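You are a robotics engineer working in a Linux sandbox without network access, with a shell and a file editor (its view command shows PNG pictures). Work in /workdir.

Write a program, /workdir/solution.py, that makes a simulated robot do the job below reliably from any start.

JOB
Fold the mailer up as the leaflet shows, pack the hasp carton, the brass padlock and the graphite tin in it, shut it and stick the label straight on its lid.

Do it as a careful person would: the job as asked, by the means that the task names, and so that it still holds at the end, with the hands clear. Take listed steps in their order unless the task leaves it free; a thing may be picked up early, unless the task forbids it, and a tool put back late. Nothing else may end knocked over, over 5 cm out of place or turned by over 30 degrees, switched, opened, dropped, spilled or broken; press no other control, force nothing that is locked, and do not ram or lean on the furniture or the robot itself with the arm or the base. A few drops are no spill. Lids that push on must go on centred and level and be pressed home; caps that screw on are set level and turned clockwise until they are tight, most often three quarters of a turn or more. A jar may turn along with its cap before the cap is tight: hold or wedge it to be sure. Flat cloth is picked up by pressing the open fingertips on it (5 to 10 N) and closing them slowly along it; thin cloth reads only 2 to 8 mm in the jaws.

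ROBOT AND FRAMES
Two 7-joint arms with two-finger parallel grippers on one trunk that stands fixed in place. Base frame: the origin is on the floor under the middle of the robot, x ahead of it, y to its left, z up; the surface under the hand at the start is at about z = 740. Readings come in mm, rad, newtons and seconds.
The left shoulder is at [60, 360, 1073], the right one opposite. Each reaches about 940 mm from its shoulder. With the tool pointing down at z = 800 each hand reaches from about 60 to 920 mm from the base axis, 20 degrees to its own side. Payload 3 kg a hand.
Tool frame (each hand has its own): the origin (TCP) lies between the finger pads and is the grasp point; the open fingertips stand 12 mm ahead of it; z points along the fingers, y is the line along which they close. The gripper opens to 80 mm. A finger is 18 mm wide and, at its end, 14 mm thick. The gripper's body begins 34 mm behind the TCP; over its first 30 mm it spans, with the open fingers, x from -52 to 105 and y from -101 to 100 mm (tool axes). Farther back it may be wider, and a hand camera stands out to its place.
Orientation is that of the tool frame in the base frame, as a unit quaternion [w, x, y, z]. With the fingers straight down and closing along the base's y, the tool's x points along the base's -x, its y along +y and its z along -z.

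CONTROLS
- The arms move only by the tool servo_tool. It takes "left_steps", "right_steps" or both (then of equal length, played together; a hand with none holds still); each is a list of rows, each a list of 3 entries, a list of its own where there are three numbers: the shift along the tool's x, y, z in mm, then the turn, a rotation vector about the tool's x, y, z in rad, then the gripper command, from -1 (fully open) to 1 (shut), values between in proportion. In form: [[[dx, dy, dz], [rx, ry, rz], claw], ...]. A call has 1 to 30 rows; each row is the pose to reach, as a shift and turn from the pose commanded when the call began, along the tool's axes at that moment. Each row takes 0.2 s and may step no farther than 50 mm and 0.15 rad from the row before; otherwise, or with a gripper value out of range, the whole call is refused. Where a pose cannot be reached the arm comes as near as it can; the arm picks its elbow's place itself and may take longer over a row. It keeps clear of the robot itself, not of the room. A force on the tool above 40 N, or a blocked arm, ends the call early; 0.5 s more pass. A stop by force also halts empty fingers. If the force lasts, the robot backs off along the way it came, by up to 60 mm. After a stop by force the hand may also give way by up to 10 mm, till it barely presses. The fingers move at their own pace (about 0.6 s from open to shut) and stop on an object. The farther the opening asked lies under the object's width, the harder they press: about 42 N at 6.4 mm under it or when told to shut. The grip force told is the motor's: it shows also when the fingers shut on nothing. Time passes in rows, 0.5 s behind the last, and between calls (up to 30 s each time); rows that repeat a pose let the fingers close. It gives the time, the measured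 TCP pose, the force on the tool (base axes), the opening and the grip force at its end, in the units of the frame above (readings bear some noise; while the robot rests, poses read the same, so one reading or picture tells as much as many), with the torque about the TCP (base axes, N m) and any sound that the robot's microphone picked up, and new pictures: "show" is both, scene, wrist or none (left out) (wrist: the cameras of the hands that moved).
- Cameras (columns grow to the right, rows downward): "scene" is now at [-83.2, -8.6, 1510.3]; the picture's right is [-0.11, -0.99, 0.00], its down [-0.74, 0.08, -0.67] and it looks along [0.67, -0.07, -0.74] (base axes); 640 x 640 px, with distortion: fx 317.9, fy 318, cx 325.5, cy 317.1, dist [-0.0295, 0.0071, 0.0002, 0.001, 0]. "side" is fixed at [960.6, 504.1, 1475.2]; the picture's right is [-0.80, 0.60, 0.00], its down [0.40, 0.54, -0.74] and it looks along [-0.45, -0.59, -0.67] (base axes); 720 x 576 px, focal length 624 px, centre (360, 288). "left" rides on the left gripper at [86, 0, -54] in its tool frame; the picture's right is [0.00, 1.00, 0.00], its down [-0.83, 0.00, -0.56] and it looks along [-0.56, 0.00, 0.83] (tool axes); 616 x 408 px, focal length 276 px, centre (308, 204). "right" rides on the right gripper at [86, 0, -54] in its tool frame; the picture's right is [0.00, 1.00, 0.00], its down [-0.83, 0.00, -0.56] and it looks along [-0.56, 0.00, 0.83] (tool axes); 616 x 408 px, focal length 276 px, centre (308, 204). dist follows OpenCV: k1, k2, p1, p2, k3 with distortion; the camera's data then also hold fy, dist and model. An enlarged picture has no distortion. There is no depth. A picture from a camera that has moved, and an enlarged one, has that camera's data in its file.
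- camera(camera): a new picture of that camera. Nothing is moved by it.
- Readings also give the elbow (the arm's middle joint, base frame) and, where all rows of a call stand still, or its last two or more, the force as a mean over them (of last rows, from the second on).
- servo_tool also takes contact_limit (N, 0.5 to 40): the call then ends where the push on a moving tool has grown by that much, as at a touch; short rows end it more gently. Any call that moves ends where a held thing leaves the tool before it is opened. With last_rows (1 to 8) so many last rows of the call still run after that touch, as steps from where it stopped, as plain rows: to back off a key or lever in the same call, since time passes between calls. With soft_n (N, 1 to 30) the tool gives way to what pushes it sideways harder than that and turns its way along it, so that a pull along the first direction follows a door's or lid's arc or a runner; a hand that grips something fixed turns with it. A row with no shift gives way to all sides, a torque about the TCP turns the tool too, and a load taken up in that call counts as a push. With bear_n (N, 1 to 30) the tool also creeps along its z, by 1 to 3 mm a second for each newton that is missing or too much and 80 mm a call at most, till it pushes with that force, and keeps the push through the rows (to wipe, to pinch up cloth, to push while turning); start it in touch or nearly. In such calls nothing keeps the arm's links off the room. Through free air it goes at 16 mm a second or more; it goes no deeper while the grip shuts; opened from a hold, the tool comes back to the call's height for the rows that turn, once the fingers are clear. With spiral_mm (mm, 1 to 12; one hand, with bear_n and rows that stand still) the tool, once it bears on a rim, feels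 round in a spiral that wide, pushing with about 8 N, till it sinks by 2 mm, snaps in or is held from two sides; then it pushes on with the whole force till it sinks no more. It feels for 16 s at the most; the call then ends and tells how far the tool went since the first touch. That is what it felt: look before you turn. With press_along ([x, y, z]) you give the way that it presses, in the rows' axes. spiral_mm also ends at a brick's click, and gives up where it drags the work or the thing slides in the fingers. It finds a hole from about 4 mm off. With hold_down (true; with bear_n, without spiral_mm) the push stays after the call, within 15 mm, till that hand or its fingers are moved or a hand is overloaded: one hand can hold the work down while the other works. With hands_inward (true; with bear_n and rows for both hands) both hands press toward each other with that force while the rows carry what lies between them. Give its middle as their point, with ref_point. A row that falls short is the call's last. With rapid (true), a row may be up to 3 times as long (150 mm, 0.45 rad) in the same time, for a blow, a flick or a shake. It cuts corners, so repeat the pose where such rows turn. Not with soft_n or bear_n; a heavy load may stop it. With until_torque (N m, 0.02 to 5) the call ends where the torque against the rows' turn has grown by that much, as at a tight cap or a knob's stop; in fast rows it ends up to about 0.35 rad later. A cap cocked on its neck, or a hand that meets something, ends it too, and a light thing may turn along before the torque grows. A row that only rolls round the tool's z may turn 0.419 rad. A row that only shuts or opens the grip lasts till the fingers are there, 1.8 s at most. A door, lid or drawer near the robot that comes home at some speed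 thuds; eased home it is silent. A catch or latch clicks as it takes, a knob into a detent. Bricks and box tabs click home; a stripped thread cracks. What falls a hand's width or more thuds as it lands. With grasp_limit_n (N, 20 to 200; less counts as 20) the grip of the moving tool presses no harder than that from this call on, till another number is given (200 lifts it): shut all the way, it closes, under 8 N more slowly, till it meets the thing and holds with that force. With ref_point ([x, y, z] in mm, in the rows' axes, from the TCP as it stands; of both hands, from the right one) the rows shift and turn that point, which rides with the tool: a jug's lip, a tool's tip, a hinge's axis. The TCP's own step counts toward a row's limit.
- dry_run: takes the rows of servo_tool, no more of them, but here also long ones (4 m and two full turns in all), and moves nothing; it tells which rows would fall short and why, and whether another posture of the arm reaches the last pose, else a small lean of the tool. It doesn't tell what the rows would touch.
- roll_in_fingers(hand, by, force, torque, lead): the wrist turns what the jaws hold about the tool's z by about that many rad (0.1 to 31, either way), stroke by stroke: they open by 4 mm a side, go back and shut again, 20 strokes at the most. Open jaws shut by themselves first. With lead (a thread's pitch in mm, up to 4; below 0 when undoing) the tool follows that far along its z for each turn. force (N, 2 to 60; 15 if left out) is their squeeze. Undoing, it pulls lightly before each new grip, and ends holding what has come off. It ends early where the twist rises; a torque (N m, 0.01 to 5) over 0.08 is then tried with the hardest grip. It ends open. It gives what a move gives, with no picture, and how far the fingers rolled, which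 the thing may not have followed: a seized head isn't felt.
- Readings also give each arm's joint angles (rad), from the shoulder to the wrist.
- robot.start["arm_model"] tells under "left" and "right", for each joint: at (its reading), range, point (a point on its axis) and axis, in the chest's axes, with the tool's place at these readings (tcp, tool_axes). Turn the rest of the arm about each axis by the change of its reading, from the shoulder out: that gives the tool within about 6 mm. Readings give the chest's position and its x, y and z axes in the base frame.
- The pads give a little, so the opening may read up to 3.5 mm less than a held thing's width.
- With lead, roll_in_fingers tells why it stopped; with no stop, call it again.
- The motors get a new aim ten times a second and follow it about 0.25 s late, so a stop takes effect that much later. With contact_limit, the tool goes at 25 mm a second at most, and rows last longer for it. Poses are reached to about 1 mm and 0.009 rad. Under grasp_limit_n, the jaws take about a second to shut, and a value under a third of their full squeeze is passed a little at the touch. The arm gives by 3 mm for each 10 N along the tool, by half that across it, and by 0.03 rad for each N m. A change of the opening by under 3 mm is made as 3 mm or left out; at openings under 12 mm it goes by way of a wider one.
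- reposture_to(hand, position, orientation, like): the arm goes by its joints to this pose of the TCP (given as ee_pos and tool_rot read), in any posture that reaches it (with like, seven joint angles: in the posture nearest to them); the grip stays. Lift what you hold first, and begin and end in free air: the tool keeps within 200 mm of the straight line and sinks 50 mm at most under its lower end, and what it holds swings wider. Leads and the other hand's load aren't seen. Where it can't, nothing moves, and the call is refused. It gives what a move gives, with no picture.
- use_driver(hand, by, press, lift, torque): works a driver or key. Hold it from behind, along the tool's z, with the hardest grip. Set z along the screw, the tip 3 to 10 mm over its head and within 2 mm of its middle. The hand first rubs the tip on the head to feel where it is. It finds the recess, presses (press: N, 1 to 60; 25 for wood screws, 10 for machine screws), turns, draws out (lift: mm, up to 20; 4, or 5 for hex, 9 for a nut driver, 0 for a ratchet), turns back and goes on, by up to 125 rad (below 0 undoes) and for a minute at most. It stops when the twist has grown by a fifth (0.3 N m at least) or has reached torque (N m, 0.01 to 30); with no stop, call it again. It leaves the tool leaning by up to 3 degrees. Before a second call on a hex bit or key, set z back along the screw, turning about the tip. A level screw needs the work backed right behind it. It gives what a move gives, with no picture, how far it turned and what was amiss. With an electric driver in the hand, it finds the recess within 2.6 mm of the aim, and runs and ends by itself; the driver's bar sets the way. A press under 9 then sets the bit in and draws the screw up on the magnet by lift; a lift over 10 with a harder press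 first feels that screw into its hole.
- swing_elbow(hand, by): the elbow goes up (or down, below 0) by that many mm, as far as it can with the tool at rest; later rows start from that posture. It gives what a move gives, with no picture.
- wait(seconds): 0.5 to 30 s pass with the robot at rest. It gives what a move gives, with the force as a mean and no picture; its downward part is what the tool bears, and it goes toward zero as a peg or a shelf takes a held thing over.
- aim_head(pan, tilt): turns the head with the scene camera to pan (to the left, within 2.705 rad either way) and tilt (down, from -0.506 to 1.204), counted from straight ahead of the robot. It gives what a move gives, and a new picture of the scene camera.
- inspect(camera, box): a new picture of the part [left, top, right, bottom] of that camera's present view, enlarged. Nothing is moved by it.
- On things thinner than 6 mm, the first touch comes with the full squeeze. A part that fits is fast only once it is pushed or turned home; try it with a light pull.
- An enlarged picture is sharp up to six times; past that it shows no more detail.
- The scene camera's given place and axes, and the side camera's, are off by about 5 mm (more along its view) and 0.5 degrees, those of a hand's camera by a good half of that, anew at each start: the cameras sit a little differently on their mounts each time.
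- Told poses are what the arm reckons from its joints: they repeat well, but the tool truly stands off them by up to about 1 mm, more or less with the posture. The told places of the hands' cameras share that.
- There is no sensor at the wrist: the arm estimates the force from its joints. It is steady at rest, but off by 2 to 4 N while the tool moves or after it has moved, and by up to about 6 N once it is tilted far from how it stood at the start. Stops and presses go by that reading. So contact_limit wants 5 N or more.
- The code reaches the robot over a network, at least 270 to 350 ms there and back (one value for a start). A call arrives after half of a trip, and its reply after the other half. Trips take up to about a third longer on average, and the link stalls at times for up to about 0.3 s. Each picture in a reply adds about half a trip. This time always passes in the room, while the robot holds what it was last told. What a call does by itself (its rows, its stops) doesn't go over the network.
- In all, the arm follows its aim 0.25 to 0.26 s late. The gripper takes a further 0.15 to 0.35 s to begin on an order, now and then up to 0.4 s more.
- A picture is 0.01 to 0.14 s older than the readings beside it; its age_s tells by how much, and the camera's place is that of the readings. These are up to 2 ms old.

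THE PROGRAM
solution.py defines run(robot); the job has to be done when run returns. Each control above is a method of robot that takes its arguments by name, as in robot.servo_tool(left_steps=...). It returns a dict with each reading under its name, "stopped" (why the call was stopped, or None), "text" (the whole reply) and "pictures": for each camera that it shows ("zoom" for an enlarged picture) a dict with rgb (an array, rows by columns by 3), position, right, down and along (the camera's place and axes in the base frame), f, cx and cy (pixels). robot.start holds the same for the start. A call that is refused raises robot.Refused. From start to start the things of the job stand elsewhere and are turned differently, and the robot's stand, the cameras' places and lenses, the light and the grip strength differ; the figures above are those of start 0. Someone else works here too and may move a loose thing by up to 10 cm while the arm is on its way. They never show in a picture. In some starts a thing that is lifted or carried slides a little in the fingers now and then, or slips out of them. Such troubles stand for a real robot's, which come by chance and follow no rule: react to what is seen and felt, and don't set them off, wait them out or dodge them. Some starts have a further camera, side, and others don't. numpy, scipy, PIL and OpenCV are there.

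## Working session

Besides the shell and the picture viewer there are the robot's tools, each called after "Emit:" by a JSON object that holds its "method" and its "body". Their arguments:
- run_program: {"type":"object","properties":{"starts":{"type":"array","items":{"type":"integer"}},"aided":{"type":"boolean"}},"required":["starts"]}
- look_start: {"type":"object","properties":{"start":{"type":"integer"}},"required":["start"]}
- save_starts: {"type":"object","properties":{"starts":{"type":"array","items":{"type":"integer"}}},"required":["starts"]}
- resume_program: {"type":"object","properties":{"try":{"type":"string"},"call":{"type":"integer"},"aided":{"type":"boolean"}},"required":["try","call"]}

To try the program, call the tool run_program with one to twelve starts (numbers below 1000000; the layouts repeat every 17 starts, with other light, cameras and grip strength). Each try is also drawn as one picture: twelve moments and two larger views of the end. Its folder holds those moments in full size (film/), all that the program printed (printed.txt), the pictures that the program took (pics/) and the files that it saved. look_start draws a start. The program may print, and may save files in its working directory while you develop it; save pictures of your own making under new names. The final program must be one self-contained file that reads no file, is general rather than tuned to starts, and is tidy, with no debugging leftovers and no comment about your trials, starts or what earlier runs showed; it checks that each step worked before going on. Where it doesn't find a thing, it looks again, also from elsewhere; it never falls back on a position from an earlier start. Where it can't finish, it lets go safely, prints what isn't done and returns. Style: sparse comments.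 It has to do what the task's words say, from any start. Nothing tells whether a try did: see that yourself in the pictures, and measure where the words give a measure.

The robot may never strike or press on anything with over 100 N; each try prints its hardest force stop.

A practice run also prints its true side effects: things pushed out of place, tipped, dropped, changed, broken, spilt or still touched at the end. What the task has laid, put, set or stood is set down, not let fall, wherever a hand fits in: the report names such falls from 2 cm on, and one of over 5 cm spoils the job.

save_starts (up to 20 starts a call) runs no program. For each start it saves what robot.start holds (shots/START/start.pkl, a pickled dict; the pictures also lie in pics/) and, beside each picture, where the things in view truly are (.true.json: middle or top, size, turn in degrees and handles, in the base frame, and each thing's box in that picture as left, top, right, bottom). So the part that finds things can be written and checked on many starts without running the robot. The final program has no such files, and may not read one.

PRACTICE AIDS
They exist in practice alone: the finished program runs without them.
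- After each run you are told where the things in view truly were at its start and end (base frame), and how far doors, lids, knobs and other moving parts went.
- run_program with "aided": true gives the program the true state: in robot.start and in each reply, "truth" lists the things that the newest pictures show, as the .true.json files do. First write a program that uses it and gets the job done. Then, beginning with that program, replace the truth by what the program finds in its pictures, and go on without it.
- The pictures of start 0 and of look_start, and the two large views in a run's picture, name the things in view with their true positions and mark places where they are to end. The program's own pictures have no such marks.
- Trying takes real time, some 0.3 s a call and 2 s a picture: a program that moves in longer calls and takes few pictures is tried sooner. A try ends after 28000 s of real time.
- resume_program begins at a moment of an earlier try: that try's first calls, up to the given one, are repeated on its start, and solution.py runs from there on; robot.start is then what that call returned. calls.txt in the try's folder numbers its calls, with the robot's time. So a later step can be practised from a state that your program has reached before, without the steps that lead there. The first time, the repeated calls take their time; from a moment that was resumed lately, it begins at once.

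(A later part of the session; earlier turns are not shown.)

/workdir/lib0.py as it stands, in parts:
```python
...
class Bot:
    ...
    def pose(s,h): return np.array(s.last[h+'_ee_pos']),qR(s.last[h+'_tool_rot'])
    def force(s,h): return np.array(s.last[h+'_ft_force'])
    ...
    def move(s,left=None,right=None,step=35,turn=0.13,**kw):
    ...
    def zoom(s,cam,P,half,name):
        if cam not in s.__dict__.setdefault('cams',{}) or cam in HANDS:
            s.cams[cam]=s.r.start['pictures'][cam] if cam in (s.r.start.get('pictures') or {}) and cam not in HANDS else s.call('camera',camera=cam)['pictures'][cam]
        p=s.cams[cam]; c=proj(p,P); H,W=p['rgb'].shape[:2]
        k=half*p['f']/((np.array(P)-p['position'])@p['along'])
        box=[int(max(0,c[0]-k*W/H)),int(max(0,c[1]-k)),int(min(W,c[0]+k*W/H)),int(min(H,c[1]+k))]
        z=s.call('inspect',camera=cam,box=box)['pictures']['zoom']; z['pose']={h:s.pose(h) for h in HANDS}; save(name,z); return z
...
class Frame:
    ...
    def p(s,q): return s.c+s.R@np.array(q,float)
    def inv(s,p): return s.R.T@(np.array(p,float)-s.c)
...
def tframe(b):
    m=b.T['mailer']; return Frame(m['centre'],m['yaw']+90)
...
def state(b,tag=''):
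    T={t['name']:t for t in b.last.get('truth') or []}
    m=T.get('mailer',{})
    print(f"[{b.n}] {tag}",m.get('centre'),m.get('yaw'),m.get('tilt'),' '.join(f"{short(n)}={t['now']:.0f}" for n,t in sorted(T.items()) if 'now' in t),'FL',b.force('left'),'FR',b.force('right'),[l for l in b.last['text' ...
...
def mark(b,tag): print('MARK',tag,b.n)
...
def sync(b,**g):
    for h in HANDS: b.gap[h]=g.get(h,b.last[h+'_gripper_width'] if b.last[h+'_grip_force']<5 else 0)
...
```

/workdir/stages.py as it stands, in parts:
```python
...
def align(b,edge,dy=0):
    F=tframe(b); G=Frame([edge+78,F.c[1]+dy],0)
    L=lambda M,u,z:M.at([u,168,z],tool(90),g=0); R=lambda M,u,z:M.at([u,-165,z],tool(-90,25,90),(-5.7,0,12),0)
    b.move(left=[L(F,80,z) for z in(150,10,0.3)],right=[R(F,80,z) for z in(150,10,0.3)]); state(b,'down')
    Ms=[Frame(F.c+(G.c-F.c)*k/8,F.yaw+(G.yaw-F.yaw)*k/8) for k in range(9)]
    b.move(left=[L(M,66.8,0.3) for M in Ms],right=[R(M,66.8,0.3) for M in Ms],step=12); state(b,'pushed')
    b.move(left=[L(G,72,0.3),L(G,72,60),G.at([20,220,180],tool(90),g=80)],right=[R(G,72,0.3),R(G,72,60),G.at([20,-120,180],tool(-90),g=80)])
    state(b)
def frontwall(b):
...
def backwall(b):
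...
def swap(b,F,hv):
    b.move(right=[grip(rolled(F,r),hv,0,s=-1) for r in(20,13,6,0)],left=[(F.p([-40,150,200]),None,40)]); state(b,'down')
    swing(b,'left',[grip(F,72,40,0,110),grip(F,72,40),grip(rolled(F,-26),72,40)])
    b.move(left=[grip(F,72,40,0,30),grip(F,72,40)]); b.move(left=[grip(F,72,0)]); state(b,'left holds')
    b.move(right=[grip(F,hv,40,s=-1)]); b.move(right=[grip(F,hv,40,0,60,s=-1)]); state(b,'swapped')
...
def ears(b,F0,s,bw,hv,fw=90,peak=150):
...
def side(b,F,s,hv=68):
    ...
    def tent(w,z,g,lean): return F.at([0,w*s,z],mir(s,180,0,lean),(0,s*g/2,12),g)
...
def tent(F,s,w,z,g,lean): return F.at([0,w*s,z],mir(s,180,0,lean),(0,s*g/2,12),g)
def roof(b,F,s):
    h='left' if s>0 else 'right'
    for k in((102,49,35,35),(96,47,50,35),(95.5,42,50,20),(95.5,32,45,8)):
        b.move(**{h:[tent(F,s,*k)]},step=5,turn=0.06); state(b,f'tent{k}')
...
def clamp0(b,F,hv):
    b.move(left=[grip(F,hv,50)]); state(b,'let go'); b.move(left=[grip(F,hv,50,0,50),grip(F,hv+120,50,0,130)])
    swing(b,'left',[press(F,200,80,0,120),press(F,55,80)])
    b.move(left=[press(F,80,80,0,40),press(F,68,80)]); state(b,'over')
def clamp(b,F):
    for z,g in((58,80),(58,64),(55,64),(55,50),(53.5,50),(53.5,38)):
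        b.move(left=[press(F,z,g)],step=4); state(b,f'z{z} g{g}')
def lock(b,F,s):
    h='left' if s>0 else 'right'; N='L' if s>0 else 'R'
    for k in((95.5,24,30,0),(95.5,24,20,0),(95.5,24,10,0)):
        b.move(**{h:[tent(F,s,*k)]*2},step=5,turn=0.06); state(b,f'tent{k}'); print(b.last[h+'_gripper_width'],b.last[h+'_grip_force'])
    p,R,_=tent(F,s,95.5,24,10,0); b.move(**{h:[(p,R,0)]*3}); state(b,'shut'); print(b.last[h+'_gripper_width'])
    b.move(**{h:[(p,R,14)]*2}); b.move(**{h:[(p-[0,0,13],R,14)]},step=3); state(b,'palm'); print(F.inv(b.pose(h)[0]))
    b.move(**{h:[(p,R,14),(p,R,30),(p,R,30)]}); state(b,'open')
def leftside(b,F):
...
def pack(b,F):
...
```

```bash
cd /workdir; cat lib0.py
```

```text
import numpy as np, cv2, json, pickle
from scipy.spatial.transform import Rotation as Rot
def qR(q): return Rot.from_quat([q[1],q[2],q[3],q[0]]).as_matrix()
def rv(v): return Rot.from_rotvec(v).as_matrix()
def rx(d): return rv([np.radians(d),0,0])
def ry(d): return rv([0,np.radians(d),0])
def rz(d): return rv([0,0,np.radians(d)])
DOWN=np.array([[-1.,0,0],[0,1,0],[0,0,-1]])
HANDS=('left','right')
np.set_printoptions(precision=1,suppress=True,linewidth=200)
def save(name,p):
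    cv2.imwrite(name+'.png',p['rgb'][:,:,::-1])
    pickle.dump(p,open(name+'.pkl','wb'))
def proj(p,P):
    d=np.array(P,float)-p['position']; z=d@p['along']
    return np.stack([p['cx']+p['f']*(d@p['right'])/z,p['cy']+p['f']*(d@p['down'])/z],-1)
class Abort(Exception): pass
class Bot:
    def __init__(s,robot):
        s.r=robot; s.last=robot.start; s.T={}; s.n=0
        s.cmd={h:s.pose(h) for h in HANDS}
        s.gap={h:(80. if s.last[h+'_gripper_width']>78 else 0.) for h in HANDS}
        s.note(s.last)
    def note(s,r):
        for t in r.get('truth') or []: s.T[t['name']]=t
        if 'left_ee_pos' in r: s.last=r
        return r
    def call(s,name,**kw):
        s.n+=1
        return s.note(getattr(s.r,name)(**kw))
    def pose(s,h): return np.array(s.last[h+'_ee_pos']),qR(s.last[h+'_tool_rot'])
    def force(s,h): return np.array(s.last[h+'_ft_force'])
    def rows(s,h,way,step,turn):
        p0,R0=s.cmd[h]; g=s.gap[h]; out=[]
        for w in way:
            p=p0 if w[0] is None else np.array(w[0],float)
            R=R0 if len(w)<2 or w[1] is None else w[1]
            if len(w)>2 and w[2] is not None: g=w[2]
            d=Rot.from_matrix(R0.T@R).as_rotvec()
            n=int(max(1,np.ceil(np.linalg.norm(p-p0)/step-1e-6),np.ceil(np.linalg.norm(d)/turn)))
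            out+=[(p0+(p-p0)*(i+1)/n,R0@rv(d*(i+1)/n),g) for i in range(n)]
            p0,R0=p,R
        return out
    def move(s,left=None,right=None,step=35,turn=0.13,**kw):
        plan={h:s.rows(h,w,step,turn) for h,w in zip(HANDS,(left,right)) if w}
        n=max(len(v) for v in plan.values())
        for v in plan.values(): v+=[v[-1]]*(n-len(v))
        for i in range(0,n,30):
            a={}
            for h,v in plan.items():
                p0,R0=s.cmd[h]
                a[h+'_steps']=[[(R0.T@(p-p0)).tolist(),Rot.from_matrix(R0.T@R).as_rotvec().tolist(),float(np.clip(1-g/40,-1,1))] for p,R,g in v[i:i+30]]
            r=s.call('servo_tool',**a,**kw)
            for h,v in plan.items():
                p,R,g=v[i:i+30][-1]; s.cmd[h]=(p,R); s.gap[h]=g
                short=[x for k,x in r.items() if k.startswith(h+' hand out of reach')]
                if short:
                    print('  SHORT',h,short[0][:150])
                    if np.linalg.norm(s.pose(h)[0]-p)>12: raise Abort
                if short or r['stopped'] or 'bear_n' in kw or 'soft_n' in kw: s.cmd[h]=s.pose(h)
            if r['stopped']:
                print('  stopped:',r['stopped'][:110])
                if 'contact_limit' not in kw and 'held thing' not in r['stopped']: raise Abort
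                break
        return r
    def go(s,h,p=None,R=None,g=None,**kw): return s.move(**{h:[(p,R,g)]},**kw)
    def err(s,h):
        p,R=s.pose(h); return p-s.cmd[h][0],np.degrees(Rot.from_matrix(R@s.cmd[h][1].T).as_rotvec())
    def zoom(s,cam,P,half,name):
        if cam not in s.__dict__.setdefault('cams',{}) or cam in HANDS:
            s.cams[cam]=s.r.start['pictures'][cam] if cam in (s.r.start.get('pictures') or {}) and cam not in HANDS else s.call('camera',camera=cam)['pictures'][cam]
        p=s.cams[cam]; c=proj(p,P); H,W=p['rgb'].shape[:2]
        k=half*p['f']/((np.array(P)-p['position'])@p['along'])
        box=[int(max(0,c[0]-k*W/H)),int(max(0,c[1]-k)),int(min(W,c[0]+k*W/H)),int(min(H,c[1]+k))]
        z=s.call('inspect',camera=cam,box=box)['pictures']['zoom']; z['pose']={h:s.pose(h) for h in HANDS}; save(name,z); return z
def tool(cam,lean=0,to=0):
    """camera side points to azimuth cam; the hand leans by lean degrees towards azimuth to"""
    a=np.radians(to)
    return rv(np.radians(lean)*np.array([-np.sin(a),np.cos(a),0]))@rz(cam-180)@DOWN
class Frame:
    def __init__(s,c,yaw): s.c=np.array([c[0],c[1],740.]); s.yaw=yaw; s.R=rz(yaw)
    def p(s,q): return s.c+s.R@np.array(q,float)
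    def inv(s,p): return s.R.T@(np.array(p,float)-s.c)
    def at(s,q,R,off=(0,0,12),g=None):
        R=s.R@R; return (s.p(q)-R@np.array(off,float),R,g)
def tframe(b):
    m=b.T['mailer']; return Frame(m['centre'],m['yaw']+90)
def short(n): return ''.join(w[0] for w in n.split()[1:]).upper()
def state(b,tag=''):
    T={t['name']:t for t in b.last.get('truth') or []}
    m=T.get('mailer',{})
    print(f"[{b.n}] {tag}",m.get('centre'),m.get('yaw'),m.get('tilt'),' '.join(f"{short(n)}={t['now']:.0f}" for n,t in sorted(T.items()) if 'now' in t),'FL',b.force('left'),'FR',b.force('right'),[l for l in b.last['text'].split('\n') if 'sound' in l or 'heard' in l] or '')
def dry(b,left=None,right=None):
    a={}
    for h,w in zip(HANDS,(left,right)):
        if w:
            p0,R0=b.cmd[h]
            a[h+'_steps']=[[(R0.T@(p-p0)).tolist(),Rot.from_matrix(R0.T@R).as_rotvec().tolist(),float(np.clip(1-(b.gap[h] if g is None else g)/40,-1,1))] for p,R,g in w]
    return b.call('dry_run',**a)
import sys as _s
def quiet(): _s.stdout=open('log.txt','w',buffering=1)
def ang(b,n): 
    return [t['now'] for t in b.last['truth'] if short(t['name'])==n and 'now' in t][0] if any(short(t['name'])==n and 'now' in t for t in b.last['truth']) else None
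def projd(p,P):
    d=np.array(P,float)-p['position']; z=d@p['along']; x=d@p['right']/z; y=d@p['down']/z
    if 'dist' in p:
        k1,k2,p1,p2,k3=p['dist']; r=x*x+y*y; k=1+r*(k1+r*(k2+r*k3))
        x,y=x*k+2*p1*x*y+p2*(r+2*x*x),y*k+p1*(r+2*y*y)+2*p2*x*y
    return np.stack([p['cx']+p['f']*x,p['cy']+p.get('fy',p['f'])*y],-1)
def truths(i):
    import glob
    T={}
    for f in glob.glob(f'/workdir/shots/{i}/pics/*.true.json'):
        for t in json.load(open(f))['things']: T[t['name']]=t
    return T
def wallpt(hinge,out,th,r,thick=1.5):
    """point on the outer face of a panel; hinge point, flat direction out, angle th"""
    t=np.radians(th); o=np.array(out,float); up=np.array([0,0,1.])
    return np.array(hinge,float)+r*(o*np.cos(t)+up*np.sin(t))+thick*(o*np.sin(t)-up*np.cos(t))

def dev(f):
    def run(robot):
        quiet(); b=Bot(robot)
        try: f(b)
        except Abort: state(b,'ABORT')
    return run
def lidpose(bw,lid):
    t=np.radians(bw); return np.array([56.5+57.9*np.cos(t),0,1.5+57.9*np.sin(t)]),ry(-lid)
def mark(b,tag): print('MARK',tag,b.n)
def axrot(a,t):
    K=np.array([[0,-a[2],a[1]],[a[2],0,-a[0]],[-a[1],a[0],0]]); return np.eye(3)+np.sin(t)*K+(1-np.cos(t))*K@K
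class Arm:
    def __init__(s,m,chest):
        s.at=np.array(m['at']); s.lo,s.hi=np.array(m['range']).T; s.pt=np.array(m['point'])+chest
        s.ax=np.array(m['axis']); s.ax/=np.linalg.norm(s.ax,axis=1)[:,None]; s.tcp=np.array(m['tcp'])+chest; s.R=np.array(m['tool_axes']).T
    def fk(s,q):
        R=np.eye(3); t=np.zeros(3); O=[]; A=[]
        for p,a,d in zip(s.pt,s.ax,q-s.at):
            O.append(R@p+t); A.append(R@a); Q=axrot(a,d); t=t+R@(p-Q@p); R=R@Q
        return R@s.tcp+t,R@s.R,np.array(O),np.array(A)
    def ik(s,p,R,q,n=40):
        for i in range(n):
            P,Q,O,A=s.fk(q); e=np.r_[(p-P)/300,Rot.from_matrix(R@Q.T).as_rotvec()]
            if i>10 and e@e<1e-5: break
            J=np.c_[np.cross(A,P-O)/300,A].T; Ji=J.T@np.linalg.inv(J@J.T+2e-3*np.eye(6))
            x=(2*q-s.lo-s.hi)/(s.hi-s.lo); pull=-0.3*x**5-0.05*q*[0,0,1,0,0,0,0]
            d=Ji@e+(pull-Ji@J@pull)*(i<n-10); q=np.clip(q+d*min(1,0.35/np.abs(d).max()),s.lo,s.hi)
        return q,np.minimum(q-s.lo,s.hi-q).min()-5*np.linalg.norm(e)
    def posture(s,way):
        """the posture for the first pose from which the whole way keeps farthest from the joints' ends"""
        best=[]
        for tw,roll in((a,c) for a in(0,-1.5,1.5) for c in(-2.8,-1.0,1.0)):
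            q0,m=s.ik(*way[0][:2],np.array([0,0.3,0,2.0,tw,0.9,roll]),60); q=q0; ms=[m]
            if best and m<max(x[0] for x in best): continue
            for w in way[1:]: q,m=s.ik(*w[:2],q); ms.append(m)
            best.append((min(min(ms),0.5)-0.12*abs(q0[4]),min(ms),q0))
        return max(best,key=lambda x:x[0])[1:]
_S=pickle.load(open('/workdir/shots/0/start.pkl','rb'))
ARM={h:Arm(_S['arm_model'][h],np.array(_S['chest position'])) for h in HANDS}
def swing(b,h,way,quiet=False):
    m,q=ARM[h].posture(way); p,R=way[0][:2]; x,y,z,w=Rot.from_matrix(R).as_quat(); t=b.last['t']
    try: r=b.call('reposture_to',hand=h,position=p.tolist(),orientation=[w,x,y,z],like=q.tolist())
    except b.r.Refused as e: print('REFUSED',h,e); raise Abort
    b.cmd[h]=b.pose(h)
    print(f'  swing {h} margin {m:.2f} like',np.round(q,2).tolist(),'got',r[h+'_joint angles'],'off',b.pose(h)[0]-p,f"{r['t']-t:.1f}s",r['stopped'] or '')
def sync(b,**g):
    for h in HANDS: b.gap[h]=g.get(h,b.last[h+'_gripper_width'] if b.last[h+'_grip_force']<5 else 0)
def rolled(F,roll,lift=0,v=None):
    """frame F rolled about a line along u on the table; positive lifts the left side"""
    G=Frame(F.c,F.yaw); o=np.array([0,-140*np.sign(roll) if v is None else v,0]); M=rx(roll)
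    G.c=F.p(o-M@o+[0,0,lift]); G.R=F.R@M; return G
def lowest(w):
    import model
    return min((model.boxpts(b)@w[1].T+w[0])[:,2].min() for b in model.hand(w[2] or 0).values())-740
```

```bash
cd /workdir; cat stages.py; cat solution.py
```

```text
from lib0 import *
def align(b,edge,dy=0):
    F=tframe(b); G=Frame([edge+78,F.c[1]+dy],0)
    L=lambda M,u,z:M.at([u,168,z],tool(90),g=0); R=lambda M,u,z:M.at([u,-165,z],tool(-90,25,90),(-5.7,0,12),0)
    b.move(left=[L(F,80,z) for z in(150,10,0.3)],right=[R(F,80,z) for z in(150,10,0.3)]); state(b,'down')
    Ms=[Frame(F.c+(G.c-F.c)*k/8,F.yaw+(G.yaw-F.yaw)*k/8) for k in range(9)]
    b.move(left=[L(M,66.8,0.3) for M in Ms],right=[R(M,66.8,0.3) for M in Ms],step=12); state(b,'pushed')
    b.move(left=[L(G,72,0.3),L(G,72,60),G.at([20,220,180],tool(90),g=80)],right=[R(G,72,0.3),R(G,72,60),G.at([20,-120,180],tool(-90),g=80)])
    state(b)
def frontwall(b):
    F=tframe(b); RH=tool(180,40,0); KH=(-7,0,11); RL=tool(0,35,180); K=(8.7,46.6,12); V=32
    H=[-56.5,V,1.5]; O=[-1,0,0]; arc=lambda ts,r=48:[F.at(wallpt(H,O,t,r),RL,K) for t in ts]
    hold=[F.at([25,-10,120],RH,KH),F.at([25,-10,7],RH,KH)]
    under=[F.at([-110,V+110,140],RL,K),F.at([-132,V,30],RL,K),F.at([-128,V,-14],RL,K),F.at([-108,V,-14],RL,K)]
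    swing(b,'right',hold); swing(b,'left',under+arc([90,140]))
    b.move(right=hold); b.move(right=[F.at([25,-10,-1],RH,KH)],step=3); state(b,'hold')
    b.move(left=under); state(b,'under')
    b.move(left=[F.at([u,V,z],RL,K) for u,z in((-105,-9),(-103,-3),(-100,5),(-96,14),(-92,24))]+arc([45,55]),step=8); state(b,'up')
    for ts in([65,75,85],[95,105,115],[125,135],[143]):
        b.move(left=arc(ts),step=8); state(b,f'th{ts[-1]}')
    b.call('wait',seconds=6); state(b)
    b.move(left=arc([125,110,95,80,65,55])+[F.at([-100,V+30,80],RL,K),F.at([-60,V+160,160],RL,K)]); state(b,'rel')
    b.move(right=[F.at([25,-10,15],RH,KH),F.at([25,-40,150],RH,KH)]); state(b,'free')
def grip(F,v,g,lean=0,dz=0,th=90,s=1):
    """a hand (s: 1 left, -1 right) on the front wall, leaning outwards by lean"""
    M=ry(th-90); return F.at([-56.5,v,1.5+dz]+M@[0,0,47],M@tool(90*s,lean,90*s),(0,0,0),g)
def wing(F,bw,lid,g=0,out=0,dz=0,du=0):
    o,M=lidpose(bw,lid); return F.at(o+M@[64,112+out,0]+[du,0,dz],M@rz(-30)@tool(180,90,90),(0,0,0),g)
BACK=np.array(((36,0,0,0,80),(34,10,16,-1,80),(30,22,30,-2,80),(24,42,48,-3,80),(15,62,60,-3,78),(6,80,70,-4,74),(1,98,78,-5,70),(0,115,86,-5,65),(0,128,92,-5,61),(0,138,96,-5,58),(0,145,98,-5,57)),float)
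def backwall(b):
    F=tframe(b); hold=lambda G,g=0,dz=0,th=80:grip(G,60,g,-10,dz,th,-1); G=rolled(F,36)
    def both(k):
        G=rolled(F,k[0]); return wing(G,k[1],k[2],du=k[3]),hold(G,th=k[4])
    def link(ks):
        w=[both(k) for k in ks]; b.move(left=[x[0] for x in w],right=[x[1] for x in w],turn=0.149,step=49)
    b.move(left=[F.at([40,260,220],tool(180))])
    swing(b,'right',[hold(F,60,110)]+[both(k)[1] for k in BACK[::3]])
    swing(b,'left',[wing(G,0,0,80,90)]+[both(k)[0] for k in BACK[::3]])
    b.move(right=[hold(F,60,30),hold(F,60)]); b.move(right=[hold(F)]); state(b,'pinched')
    b.move(right=[hold(rolled(F,r)) for r in(6,12,18,24,30,36)]); state(b,'rolled')
    b.move(left=[wing(G,0,0,80)])
    b.move(left=[wing(G,0,0)]); state(b,'wing'); print(b.last['left_gripper_width'])
    link([a+(c-a)*t for a,c in zip(BACK,BACK[1:]) for t in(1/3,2/3,1)]); state(b,'link')
    b.call('wait',seconds=6); state(b)
    end=np.array([0,85,63,0,80]); link([BACK[-1]+(end-BACK[-1])*t for t in np.arange(1,11)/10]); state(b,'back')
    b.move(right=[hold(F,40,0,80)]); b.move(right=[hold(F,40,25,80),grip(F,-72,40,0,25,75,-1),grip(F,-72,40,0,0,75,-1)]); state(b,'over'); b.move(right=[grip(F,-72,0,0,0,75,-1)]); state(b,'held')
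    b.move(left=[wing(F,85,63,60)]); b.move(left=[wing(F,85,63,60,50),wing(F,85,63,60,70,60)],right=[grip(F,-72,0,s=-1)]); state(b,'free')
def swap(b,F,hv):
    b.move(right=[grip(rolled(F,r),hv,0,s=-1) for r in(20,13,6,0)],left=[(F.p([-40,150,200]),None,40)]); state(b,'down')
    swing(b,'left',[grip(F,72,40,0,110),grip(F,72,40),grip(rolled(F,-26),72,40)])
    b.move(left=[grip(F,72,40,0,30),grip(F,72,40)]); b.move(left=[grip(F,72,0)]); state(b,'left holds')
    b.move(right=[grip(F,hv,40,s=-1)]); b.move(right=[grip(F,hv,40,0,60,s=-1)]); state(b,'swapped')
def mir(s,cam,lu,lw):
    """tool on side s (1 left, -1 right); cam as for the right side; lean along u and outwards"""
    return tool(-s*cam,np.hypot(lu,lw),np.degrees(np.arctan2(s*lw,lu)))
def earpt(s,back,wall,th,r,h,d):
    t,a=np.radians([wall,th]); k=1 if back else -1
    up=np.array([k*np.cos(t),0,np.sin(t)]); nr=np.array([-k*np.sin(t),0,np.cos(t)]); o=np.array([0,s,0.])
    return np.array([56.5*k,90*s,1.5])+h*up+r*(o*np.cos(a)+nr*np.sin(a))-d*(nr*np.cos(a)-o*np.sin(a))
def ears(b,F0,s,bw,hv,fw=90,peak=150):
    h,o=('left','right') if s>0 else ('right','left'); N='L' if s>0 else 'R'; F=rolled(F0,26*s)
    b.move(**{h:[(F0.p([0,280*s,300]),None)]}); b.move(**{o:[grip(rolled(F0,r*s),-s*hv,0,s=-s) for r in(6,13,20,26)]}); state(b,'rolled')
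    def back(th,r=42,d=None,up=0):
        k=np.clip(th/150,0,1); d=np.interp(th,[0,40,150],[19,12,12.5]) if d is None else d
        return F.at(earpt(s,1,bw+4*k,th,r,34+up,d),mir(s,217-60*k,-2-14*k,46-27*k),(0,-s*6.6,6),0)
    def front(th,r=40,d=13,up=0): return F.at(earpt(s,0,fw,th,r,35+up,d),mir(s,140,4,8),(0,-s*46.6,6),80)
    way=[back(0,130,26,70),back(0,75,26,10),back(0,42,26)]+[back(t) for t in range(0,peak+1,15)]
    swing(b,h,way[::3]+[front(0),front(150)])
    b.move(**{h:way[:3]}); state(b,'behind')
    for i in(3,7,11): b.move(**{h:way[i:i+4]}); state(b,'back ear')
    b.call('wait',seconds=4); state(b)
    b.move(**{h:[back(135),back(120),back(105),back(90),back(80,d=16),back(80,d=20,up=35)]}); state(b,'rel')
    b.move(**{h:[front(0,40,22,50),front(0,40,22)]}); state(b,'before')
    for ts in((0,15,30,45),(60,75,90,105),(120,135,peak)): b.move(**{h:[front(t) for t in ts]}); state(b,'front ear')
    b.call('wait',seconds=4); state(b)
    b.move(**{h:[front(135),front(120),front(105),front(90),front(80,d=16),front(80,d=20,up=45)]}); state(b,'rel')
def side(b,F,s,hv=68):
    h,o=('left','right') if s>0 else ('right','left'); N='L' if s>0 else 'R'
    def under(roll,e,r,lean,g=20):
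        t=np.radians(e)
        return rolled(F,roll*s).at([0,s*(93.3+r*np.cos(t)),1.5+r*np.sin(t)],mir(s,180,0,lean),(0,-s*(g/2+13.3),12),g)
    def tent(w,z,g,lean): return F.at([0,w*s,z],mir(s,180,0,lean),(0,s*g/2,12),g)
    hold=lambda roll:grip(rolled(F,roll*s),-s*hv,0,s=-s)
    b.move(**{h:[under(26,40,190,40),under(26,15,170,55),under(26,-12,150,60),under(26,-9,116,60)]}); state(b,'under')
    ks=np.array([(26,-9,116,60),(24,10,112,58),(21,30,108,54),(18,50,102,48),(14,65,90,42),(8,80,78,38),(0,97,70,35)],float)
    for a,c in zip(ks,ks[1:]):
        w=[a+(c-a)*t for t in(1/3,2/3,1)]; print([int(lowest(under(*k))) for k in w])
        b.move(**{h:[under(*k) for k in w],o:[hold(k[0]) for k in w]},step=49); state(b,f'e{c[1]}')
    mark(b,'outer')
def tent(F,s,w,z,g,lean): return F.at([0,w*s,z],mir(s,180,0,lean),(0,s*g/2,12),g)
def roof(b,F,s):
    h='left' if s>0 else 'right'
    for k in((102,49,35,35),(96,47,50,35),(95.5,42,50,20),(95.5,32,45,8)):
        b.move(**{h:[tent(F,s,*k)]},step=5,turn=0.06); state(b,f'tent{k}')
def press(F,z,g,u=0,out=0): return F.at([u,92+out,z],tool(-90,84,90),(-8.7,0,4.5),g)
def clamp0(b,F,hv):
    b.move(left=[grip(F,hv,50)]); state(b,'let go'); b.move(left=[grip(F,hv,50,0,50),grip(F,hv+120,50,0,130)])
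    swing(b,'left',[press(F,200,80,0,120),press(F,55,80)])
    b.move(left=[press(F,80,80,0,40),press(F,68,80)]); state(b,'over')
def clamp(b,F):
    for z,g in((58,80),(58,64),(55,64),(55,50),(53.5,50),(53.5,38)):
        b.move(left=[press(F,z,g)],step=4); state(b,f'z{z} g{g}')
def lock(b,F,s):
    h='left' if s>0 else 'right'; N='L' if s>0 else 'R'
    for k in((95.5,24,30,0),(95.5,24,20,0),(95.5,24,10,0)):
        b.move(**{h:[tent(F,s,*k)]*2},step=5,turn=0.06); state(b,f'tent{k}'); print(b.last[h+'_gripper_width'],b.last[h+'_grip_force'])
    p,R,_=tent(F,s,95.5,24,10,0); b.move(**{h:[(p,R,0)]*3}); state(b,'shut'); print(b.last[h+'_gripper_width'])
    b.move(**{h:[(p,R,14)]*2}); b.move(**{h:[(p-[0,0,13],R,14)]},step=3); state(b,'palm'); print(F.inv(b.pose(h)[0]))
    b.move(**{h:[(p,R,14),(p,R,30),(p,R,30)]}); state(b,'open')
def leftside(b,F):
    s=1; rl=lambda r:rolled(F,r,0,-95)
    def under(roll,e,r,lean,g=20):
        t=np.radians(e)
        return rl(roll).at([0,93.3+r*np.cos(t),1.5+r*np.sin(t)],mir(s,180,0,lean),(0,-(g/2+13.3),12),g)
    hold=lambda roll:tent(rl(roll),-1,95.5,24,10,0)[:2]+(0,)
    b.move(right=[hold(0)]*3); state(b,'hold')
    b.move(left=[press(F,80,38),press(F,100,38,0,50),press(F,200,38,0,120)])
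    ks=np.array([(15,-9,116,60),(14,10,112,58),(12,30,108,54),(9,50,102,48),(6,65,90,42),(3,80,78,38),(0,97,70,35)],float)
    swing(b,'left',[under(15,40,190,40)]+[under(*k) for k in ks]+[tent(F,1,95.5,24,10,0)])
    b.move(right=[hold(r) for r in(5,10,15)]); state(b,'rolled')
    w=[under(15,15,170,55),under(15,-10,150,60),under(*ks[0])]; print([int(lowest(k)) for k in w]); b.move(left=w); state(b,'under')
    for a,c in zip(ks,ks[1:]):
        w=[a+(c-a)*t for t in(1/3,2/3,1)]; print([int(lowest(under(*k))) for k in w])
        b.move(left=[under(*k) for k in w],right=[hold(k[0]) for k in w],step=49); state(b,f'e{c[1]}')
def pack(b,F):
    for name,w,u,v,roll in(('hasp carton',36,2,-47,14),('brass padlock',40,-10,45,-14),('graphite tin',44,15,-3,0)):
        t=b.T[name]; c=np.array(t['centre']); ax=t['yaw']+(90 if 'carton' in name else 0)
        if 'tin' in name: ax=b.T['order board']['yaw']+90
        cam=(ax+90)%180
        R=tool(cam); top=c+[0,0,10.5]
        if 'padlock' in name: print(t)
        b.move(left=[(top+[0,0,130],R,w+16),(top+[0,0,25],R)]); b.zoom('left',c,60,'g'+name[-3:])
        b.move(left=[(top,R)],step=15); b.move(left=[(top,R,0)],grasp_limit_n=20 if 'carton' in name else 40); print(name,b.last['left_gripper_width'],b.last['left_grip_force'])
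        put=lambda dz,g:F.at([u,v,18.5+dz+(3 if roll==0 else 0)],rx(-roll)@tool(180),(0,0,10.5),g)
        b.move(left=[(top+[0,0,130],R),put(130,0),put(20,0),put(8,0),put(0,0)]); state(b,'put'); print(b.last['left_gripper_width'])
        b.move(left=[put(0,w+4)]*2); b.move(left=[put(130,w+4)]); state(b,'left it'); print(F.inv(b.T[name]['centre']),b.T[name]['yaw'],b.T[name]['tilt'])
        F=tframe(b)
import sys; sys.path.insert(0,'/workdir')
from stages import *
@dev
def run(b):
    sync(b,left=76,right=45); F=tframe(b); b.move(left=[press(F,68,80)]); clamp(b,F); mark(b,'clamp'); lock(b,F,-1); mark(b,'lock'); b.zoom('scene',F.p([0,-40,30]),110,'t1')
    if b.T['mailer right wall top']['now']<80: return
    F=tframe(b); leftside(b,F); mark(b,'outerL'); roof(b,F,1); lock(b,F,1); mark(b,'lockL')
    b.move(right=[tent(F,-1,100,24,30,0)]*2); b.move(right=[tent(F,-1,100,90,30,0),tent(F,-1,200,200,30,0)],left=[tent(F,1,100,90,30,0),tent(F,1,200,200,30,0)]); state(b,'tray'); mark(b,'tray')
    b.zoom('scene',F.p([0,0,30]),130,'t2')
    if b.T['mailer left wall top']['now']<80: return
    pack(b,tframe(b)); mark(b,'packed'); b.move(left=[tent(F,1,200,200,30,0)]); b.zoom('scene',F.p([0,0,30]),130,'t3')
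```

```bash
cd /workdir; python - <<'E'
s=open('lib0.py').read()
s=s.replace("'FL',b.force('left'),'FR',b.force('right'),","'FL',b.force('left'),'FR',b.force('right'),'w',b.last['left_gripper_width'],b.last['right_gripper_width'],f\"t{b.last['t']:.0f}\",")
open('lib0.py','w').write(s)
E
cat > solution.py <<'E'
import sys; sys.path.insert(0,'/workdir')
from stages import *
@dev
def run(b):
    align(b,419); frontwall(b); sync(b); mark(b,'front'); backwall(b); mark(b,'back')
    F=tframe(b); hv=F.inv(b.pose('right')[0])[1]; ears(b,F,1,80,-hv); mark(b,'earsL'); swap(b,F,hv)
    F=tframe(b); hv=F.inv(b.pose('left')[0])[1]; ears(b,F,-1,80,hv); mark(b,'earsR'); side(b,F,-1,hv); roof(b,F,-1); mark(b,'roof')
    F=tframe(b); clamp0(b,F,hv); mark(b,'over'); clamp(b,F); mark(b,'clamp'); b.zoom('scene',F.p([0,0,30]),130,'t0'); lock(b,F,-1); mark(b,'lock'); b.zoom('scene',F.p([0,-40,30]),110,'t1')
    if b.T['mailer right wall top']['now']<80: return
    F=tframe(b); leftside(b,F); mark(b,'outerL'); roof(b,F,1); lock(b,F,1); mark(b,'lockL')
    b.move(right=[tent(F,-1,100,24,30,0)]*2); b.move(right=[tent(F,-1,100,90,30,0),tent(F,-1,200,200,30,0)],left=[tent(F,1,100,90,30,0),tent(F,1,200,200,30,0)]); state(b,'tray'); mark(b,'tray')
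    b.zoom('scene',F.p([0,0,30]),130,'t2')
    if b.T['mailer left wall top']['now']<80: return
    pack(b,tframe(b)); mark(b,'packed'); b.move(left=[tent(F,1,200,200,30,0)]); b.zoom('scene',F.p([0,0,30]),130,'t3')
E
python - <<'E'
s=open('/workdir/stages.py').read()
s=s.replace("b.move(**{h:[(p-[0,0,13],R,14)]},step=3); state(b,'palm')","b.move(**{h:[(p-[0,0,13],R,14)]},step=3,contact_limit=20); state(b,'palm')")
open('/workdir/stages.py','w').write(s)
E
cat lg
```

```text
#!/bin/bash
d=$(ls -d runs/* | tail -1); [ -n "$1" ] && d=$(ls -d runs/$1* | tail -1)
cat $d/log.txt | sed -E 's/ [A-Z]+=-?0\b//g; s/array//g; s/\.0\b//g; s/  +/ /g' | cut -c1-230
echo "total calls: $(tail -1 $d/calls.txt)"
```

Emit:
{"method": "run_program", "body": {"starts": [16,33], "aided": true}}

```text
start 16: the program ran to its end; ended at 221 s after 98 calls; force stops 0; side effects: lo box left front ear is still touched; lo box left back ear is still touched; lo box right inner is still touched; picture: runs/040_start16/film.png
truly, at the start (base frame, mm): mailer middle [541.0, -78.0, 741.0], turned -81.0 degrees; hasp carton middle [680.0, 253.0, 757.0], turned -69.0 degrees; mailer inside top [545.0, -78.0, 743.0], turned -81.0 degrees; brass padlock middle [613.0, 232.0, 757.0], turned 12.0 degrees; graphite tin middle [749.0, 275.0, 757.0], turned -72.0 degrees; label middle [675.0, -374.0, 816.0], turned -122.0 degrees; mailer right back ear middle [641.0, -179.0, 741.0], turned to 0.0 degrees (shut 90.0, open 0.0); mailer right lid wing middle [725.0, -155.0, 741.0], turned to 0.0 degrees (shut 90.0, open 0.0); mailer right wall top middle [564.0, -231.0, 741.0], turned to 0.0 degrees (shut 90.0, open 0.0); mailer right outer wall middle [559.0, -199.0, 741.0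], turned to -0.0 degrees (shut 90.0, open 0.0); mailer right inner wall middle [569.0, -263.0, 741.0], turned to 0.0 degrees (shut 90.0, open 0.0); mailer back wall middle [625.0, -65.0, 741.0], turned to -0.0 degrees (shut 90.0, open 0.0); label feeder middle [725.0, -405.0, 777.0], turned -122.0 degrees; order board middle [680.0, 253.0, 744.0], turned -72.0 degrees; mailer lid middle [708.0, -53.0, 741.0], turned to -0.0 degrees (shut 90.0, open 0.0); mailer right front ear middle [475.0, -204.0, 741.0], turned to -0.0 degrees (shut 90.0, open 0.0)
truly, at the end (base frame, mm): mailer middle [499.0, -86.0, 741.0], turned -89.0 degrees; hasp carton middle [680.0, 253.0, 757.0], turned -69.0 degrees; mailer inside top [503.0, -86.0, 743.0], turned -89.0 degrees; brass padlock middle [613.0, 232.0, 757.0], turned 12.0 degrees; graphite tin middle [749.0, 275.0, 757.0], turned -72.0 degrees; label middle [675.0, -374.0, 816.0], turned -122.0 degrees; mailer right outer wall middle [502.0, -180.0, 771.0], turned to 89.1 degrees (shut 90.0, open 0.0); mailer right inner wall middle [501.0, -165.0, 777.0], turned to 108.5 degrees (shut 90.0, open 0.0); mailer right wall top middle [502.0, -178.0, 802.0], turned to 52.6 degrees (shut 90.0, open 0.0); mailer right back ear middle [533.0, -176.0, 769.0], turned to 89.5 degrees (shut 90.0, open 0.0); mailer right front ear middle [466.0, -177.0, 772.0], turned to 89.3 degrees (shut 90.0, open 0.0); mailer left back ear middle [529.0, 9.0, 769.0], turned to 80.4 degrees (shut 90.0, open 0.0); mailer left front ear middle [461.0, 7.0, 772.0], turned to 80.5 degrees (shut 90.0, open 0.0); mailer left outer wall middle [496.0, 36.0, 742.0], turned to 0.9 degrees (shut 90.0, open 0.0); mailer left wall top middle [495.0, 69.0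, 743.0], turned to 1.2 degrees (shut 90.0, open 0.0); mailer left lid wing middle [572.0, 19.0, 852.0], turned to -0.6 degrees (shut 90.0, open 0.0)
truly, parts that move: mailer right back ear turns from 90 (shut) to 0 (open) degrees: 0 at the start, -1.1 to 141 on the way, 89.5 at the end; mailer right lid wing turns from 90 (shut) to 0 (open) degrees: 0 at the start, 0 to 0.3 on the way, 0.3 at the end; mailer right wall top turns from 90 (shut) to 0 (open) degrees: 0 at the start, 0 to 64.2 on the way, 52.6 at the end; mailer right outer wall turns from 90 (shut) to 0 (open) degrees: -0 at the start, -0.2 to 90.9 on the way, 89.1 at the end; mailer right inner wall turns from 90 (shut) to 0 (open) degrees: 0 at the start, 0 to 119.8 on the way, 108.5 at the end; mailer back wall turns from 90 (shut) to 0 (open) degrees: -0 at the start, -0.3 to 139.1 on the way, 72.8 at the end; mailer lid turns from 90 (shut) to 0 (open) degrees: -0 at the start, -38.4 to -0 on the way, -18.7 at the end; mailer right front ear turns from 90 (shut) to 0 (open) degrees: -0 at the start, -3.6 to 147.4 on the way, 89.3 at the end

start 33: the program ran to its end; ended at 225 s after 98 calls; force stops 0; side effects: lo box left front ear is still touched; lo box left back ear is still touched; lo box right inner is still touched; picture: runs/040_start33/film.png
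truly, at the start (base frame, mm): mailer middle [541.0, -78.0, 741.0], turned -81.0 degrees; hasp carton middle [680.0, 253.0, 757.0], turned -69.0 degrees; mailer inside top [545.0, -77.0, 743.0], turned -81.0 degrees; brass padlock middle [613.0, 233.0, 757.0], turned 12.0 degrees; graphite tin middle [748.0, 276.0, 757.0], turned -72.0 degrees; label middle [675.0, -374.0, 816.0], turned -122.0 degrees; order board middle [680.0, 253.0, 744.0], turned -72.0 degrees; mailer left inner wall middle [513.0, 106.0, 741.0], turned to 0.0 degrees (shut 90.0, open 0.0); mailer left wall top middle [518.0, 75.0, 741.0], turned to 0.0 degrees (shut 90.0, open 0.0); mailer left back ear middle [607.0, 48.0, 741.0], turned to 0.0 degrees (shut 90.0, open 0.0); mailer left lid wing middle [694.0, 50.0, 741.0], turned to 0.0 degrees (shut 90.0, open 0.0); mailer left outer wall middle [522.0, 43.0, 741.0], turned to -0.0 degrees (shut 90.0, open 0.0); mailer right outer wall middle [559.0, -199.0, 741.0], turned to -0.0 degrees (shut 90.0, open 0.0); mailer right back ear middle [641.0, -179.0, 741.0], turned to 0.0 degrees (shut 90.0, open 0.0); mailer right wall top middle [564.0, -231.0, 741.0], turned to 0.0 degrees (shut 90.0, open 0.0); mailer right inner wall middle [569.0, -263.0, 741.0], turned to 0.0 degrees (shut 90.0, open 0.0)
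truly, at the end (base frame, mm): mailer middle [505.0, -89.0, 743.0], turned -89.0 degrees; hasp carton middle [680.0, 253.0, 757.0], turned -69.0 degrees; mailer inside top [509.0, -89.0, 745.0], turned -89.0 degrees; brass padlock middle [613.0, 233.0, 757.0], turned 12.0 degrees; graphite tin middle [748.0, 276.0, 757.0], turned -72.0 degrees; label middle [675.0, -374.0, 816.0], turned -122.0 degrees; mailer right outer wall middle [506.0, -182.0, 774.0], turned to 88.9 degrees (shut 90.0, open 0.0); mailer right inner wall middle [505.0, -169.0, 779.0], turned to 107.7 degrees (shut 90.0, open 0.0); mailer right wall top middle [506.0, -180.0, 805.0], turned to 55.2 degrees (shut 90.0, open 0.0); mailer right front ear middle [475.0, -179.0, 772.0], turned to 89.5 degrees (shut 90.0, open 0.0); mailer right back ear middle [536.0, -178.0, 772.0], turned to 89.5 degrees (shut 90.0, open 0.0); mailer left front ear middle [471.0, 8.0, 768.0], turned to 71.9 degrees (shut 90.0, open 0.0); mailer left back ear middle [535.0, 9.0, 768.0], turned to 72.4 degrees (shut 90.0, open 0.0); mailer left outer wall middle [503.0, 33.0, 742.0], turned to 1.1 degrees (shut 90.0, open 0.0); mailer left wall top middle [503.0, 66.0, 742.0], turned to 1.2 degrees (shut 90.0, open 0.0); mailer left lid wing middle [574.0, 17.0, 853.0], turned to 0.4 degrees (shut 90.0, open 0.0)
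truly, parts that move: mailer left inner wall turns from 90 (shut) to 0 (open) degrees: 0 at the start, 0 to 5.7 on the way, 5.5 at the end; mailer left wall top turns from 90 (shut) to 0 (open) degrees: 0 at the start, 0 to 6.6 on the way, 1.2 at the end; mailer left back ear turns from 90 (shut) to 0 (open) degrees: 0 at the start, -9.9 to 144.1 on the way, 72.4 at the end; mailer left lid wing turns from 90 (shut) to 0 (open) degrees: 0 at the start, -1.9 to 3.3 on the way, 0.4 at the end; mailer left outer wall turns from 90 (shut) to 0 (open) degrees: -0 at the start, -0 to 12.5 on the way, 1.1 at the end; mailer right outer wall turns from 90 (shut) to 0 (open) degrees: -0 at the start, -0 to 91 on the way, 88.9 at the end; mailer right back ear turns from 90 (shut) to 0 (open) degrees: 0 at the start, -1.1 to 141.7 on the way, 89.5 at the end; mailer right wall top turns from 90 (shut) to 0 (open) degrees: 0 at the start, 0 to 67.5 on the way, 55.2 at the end
```

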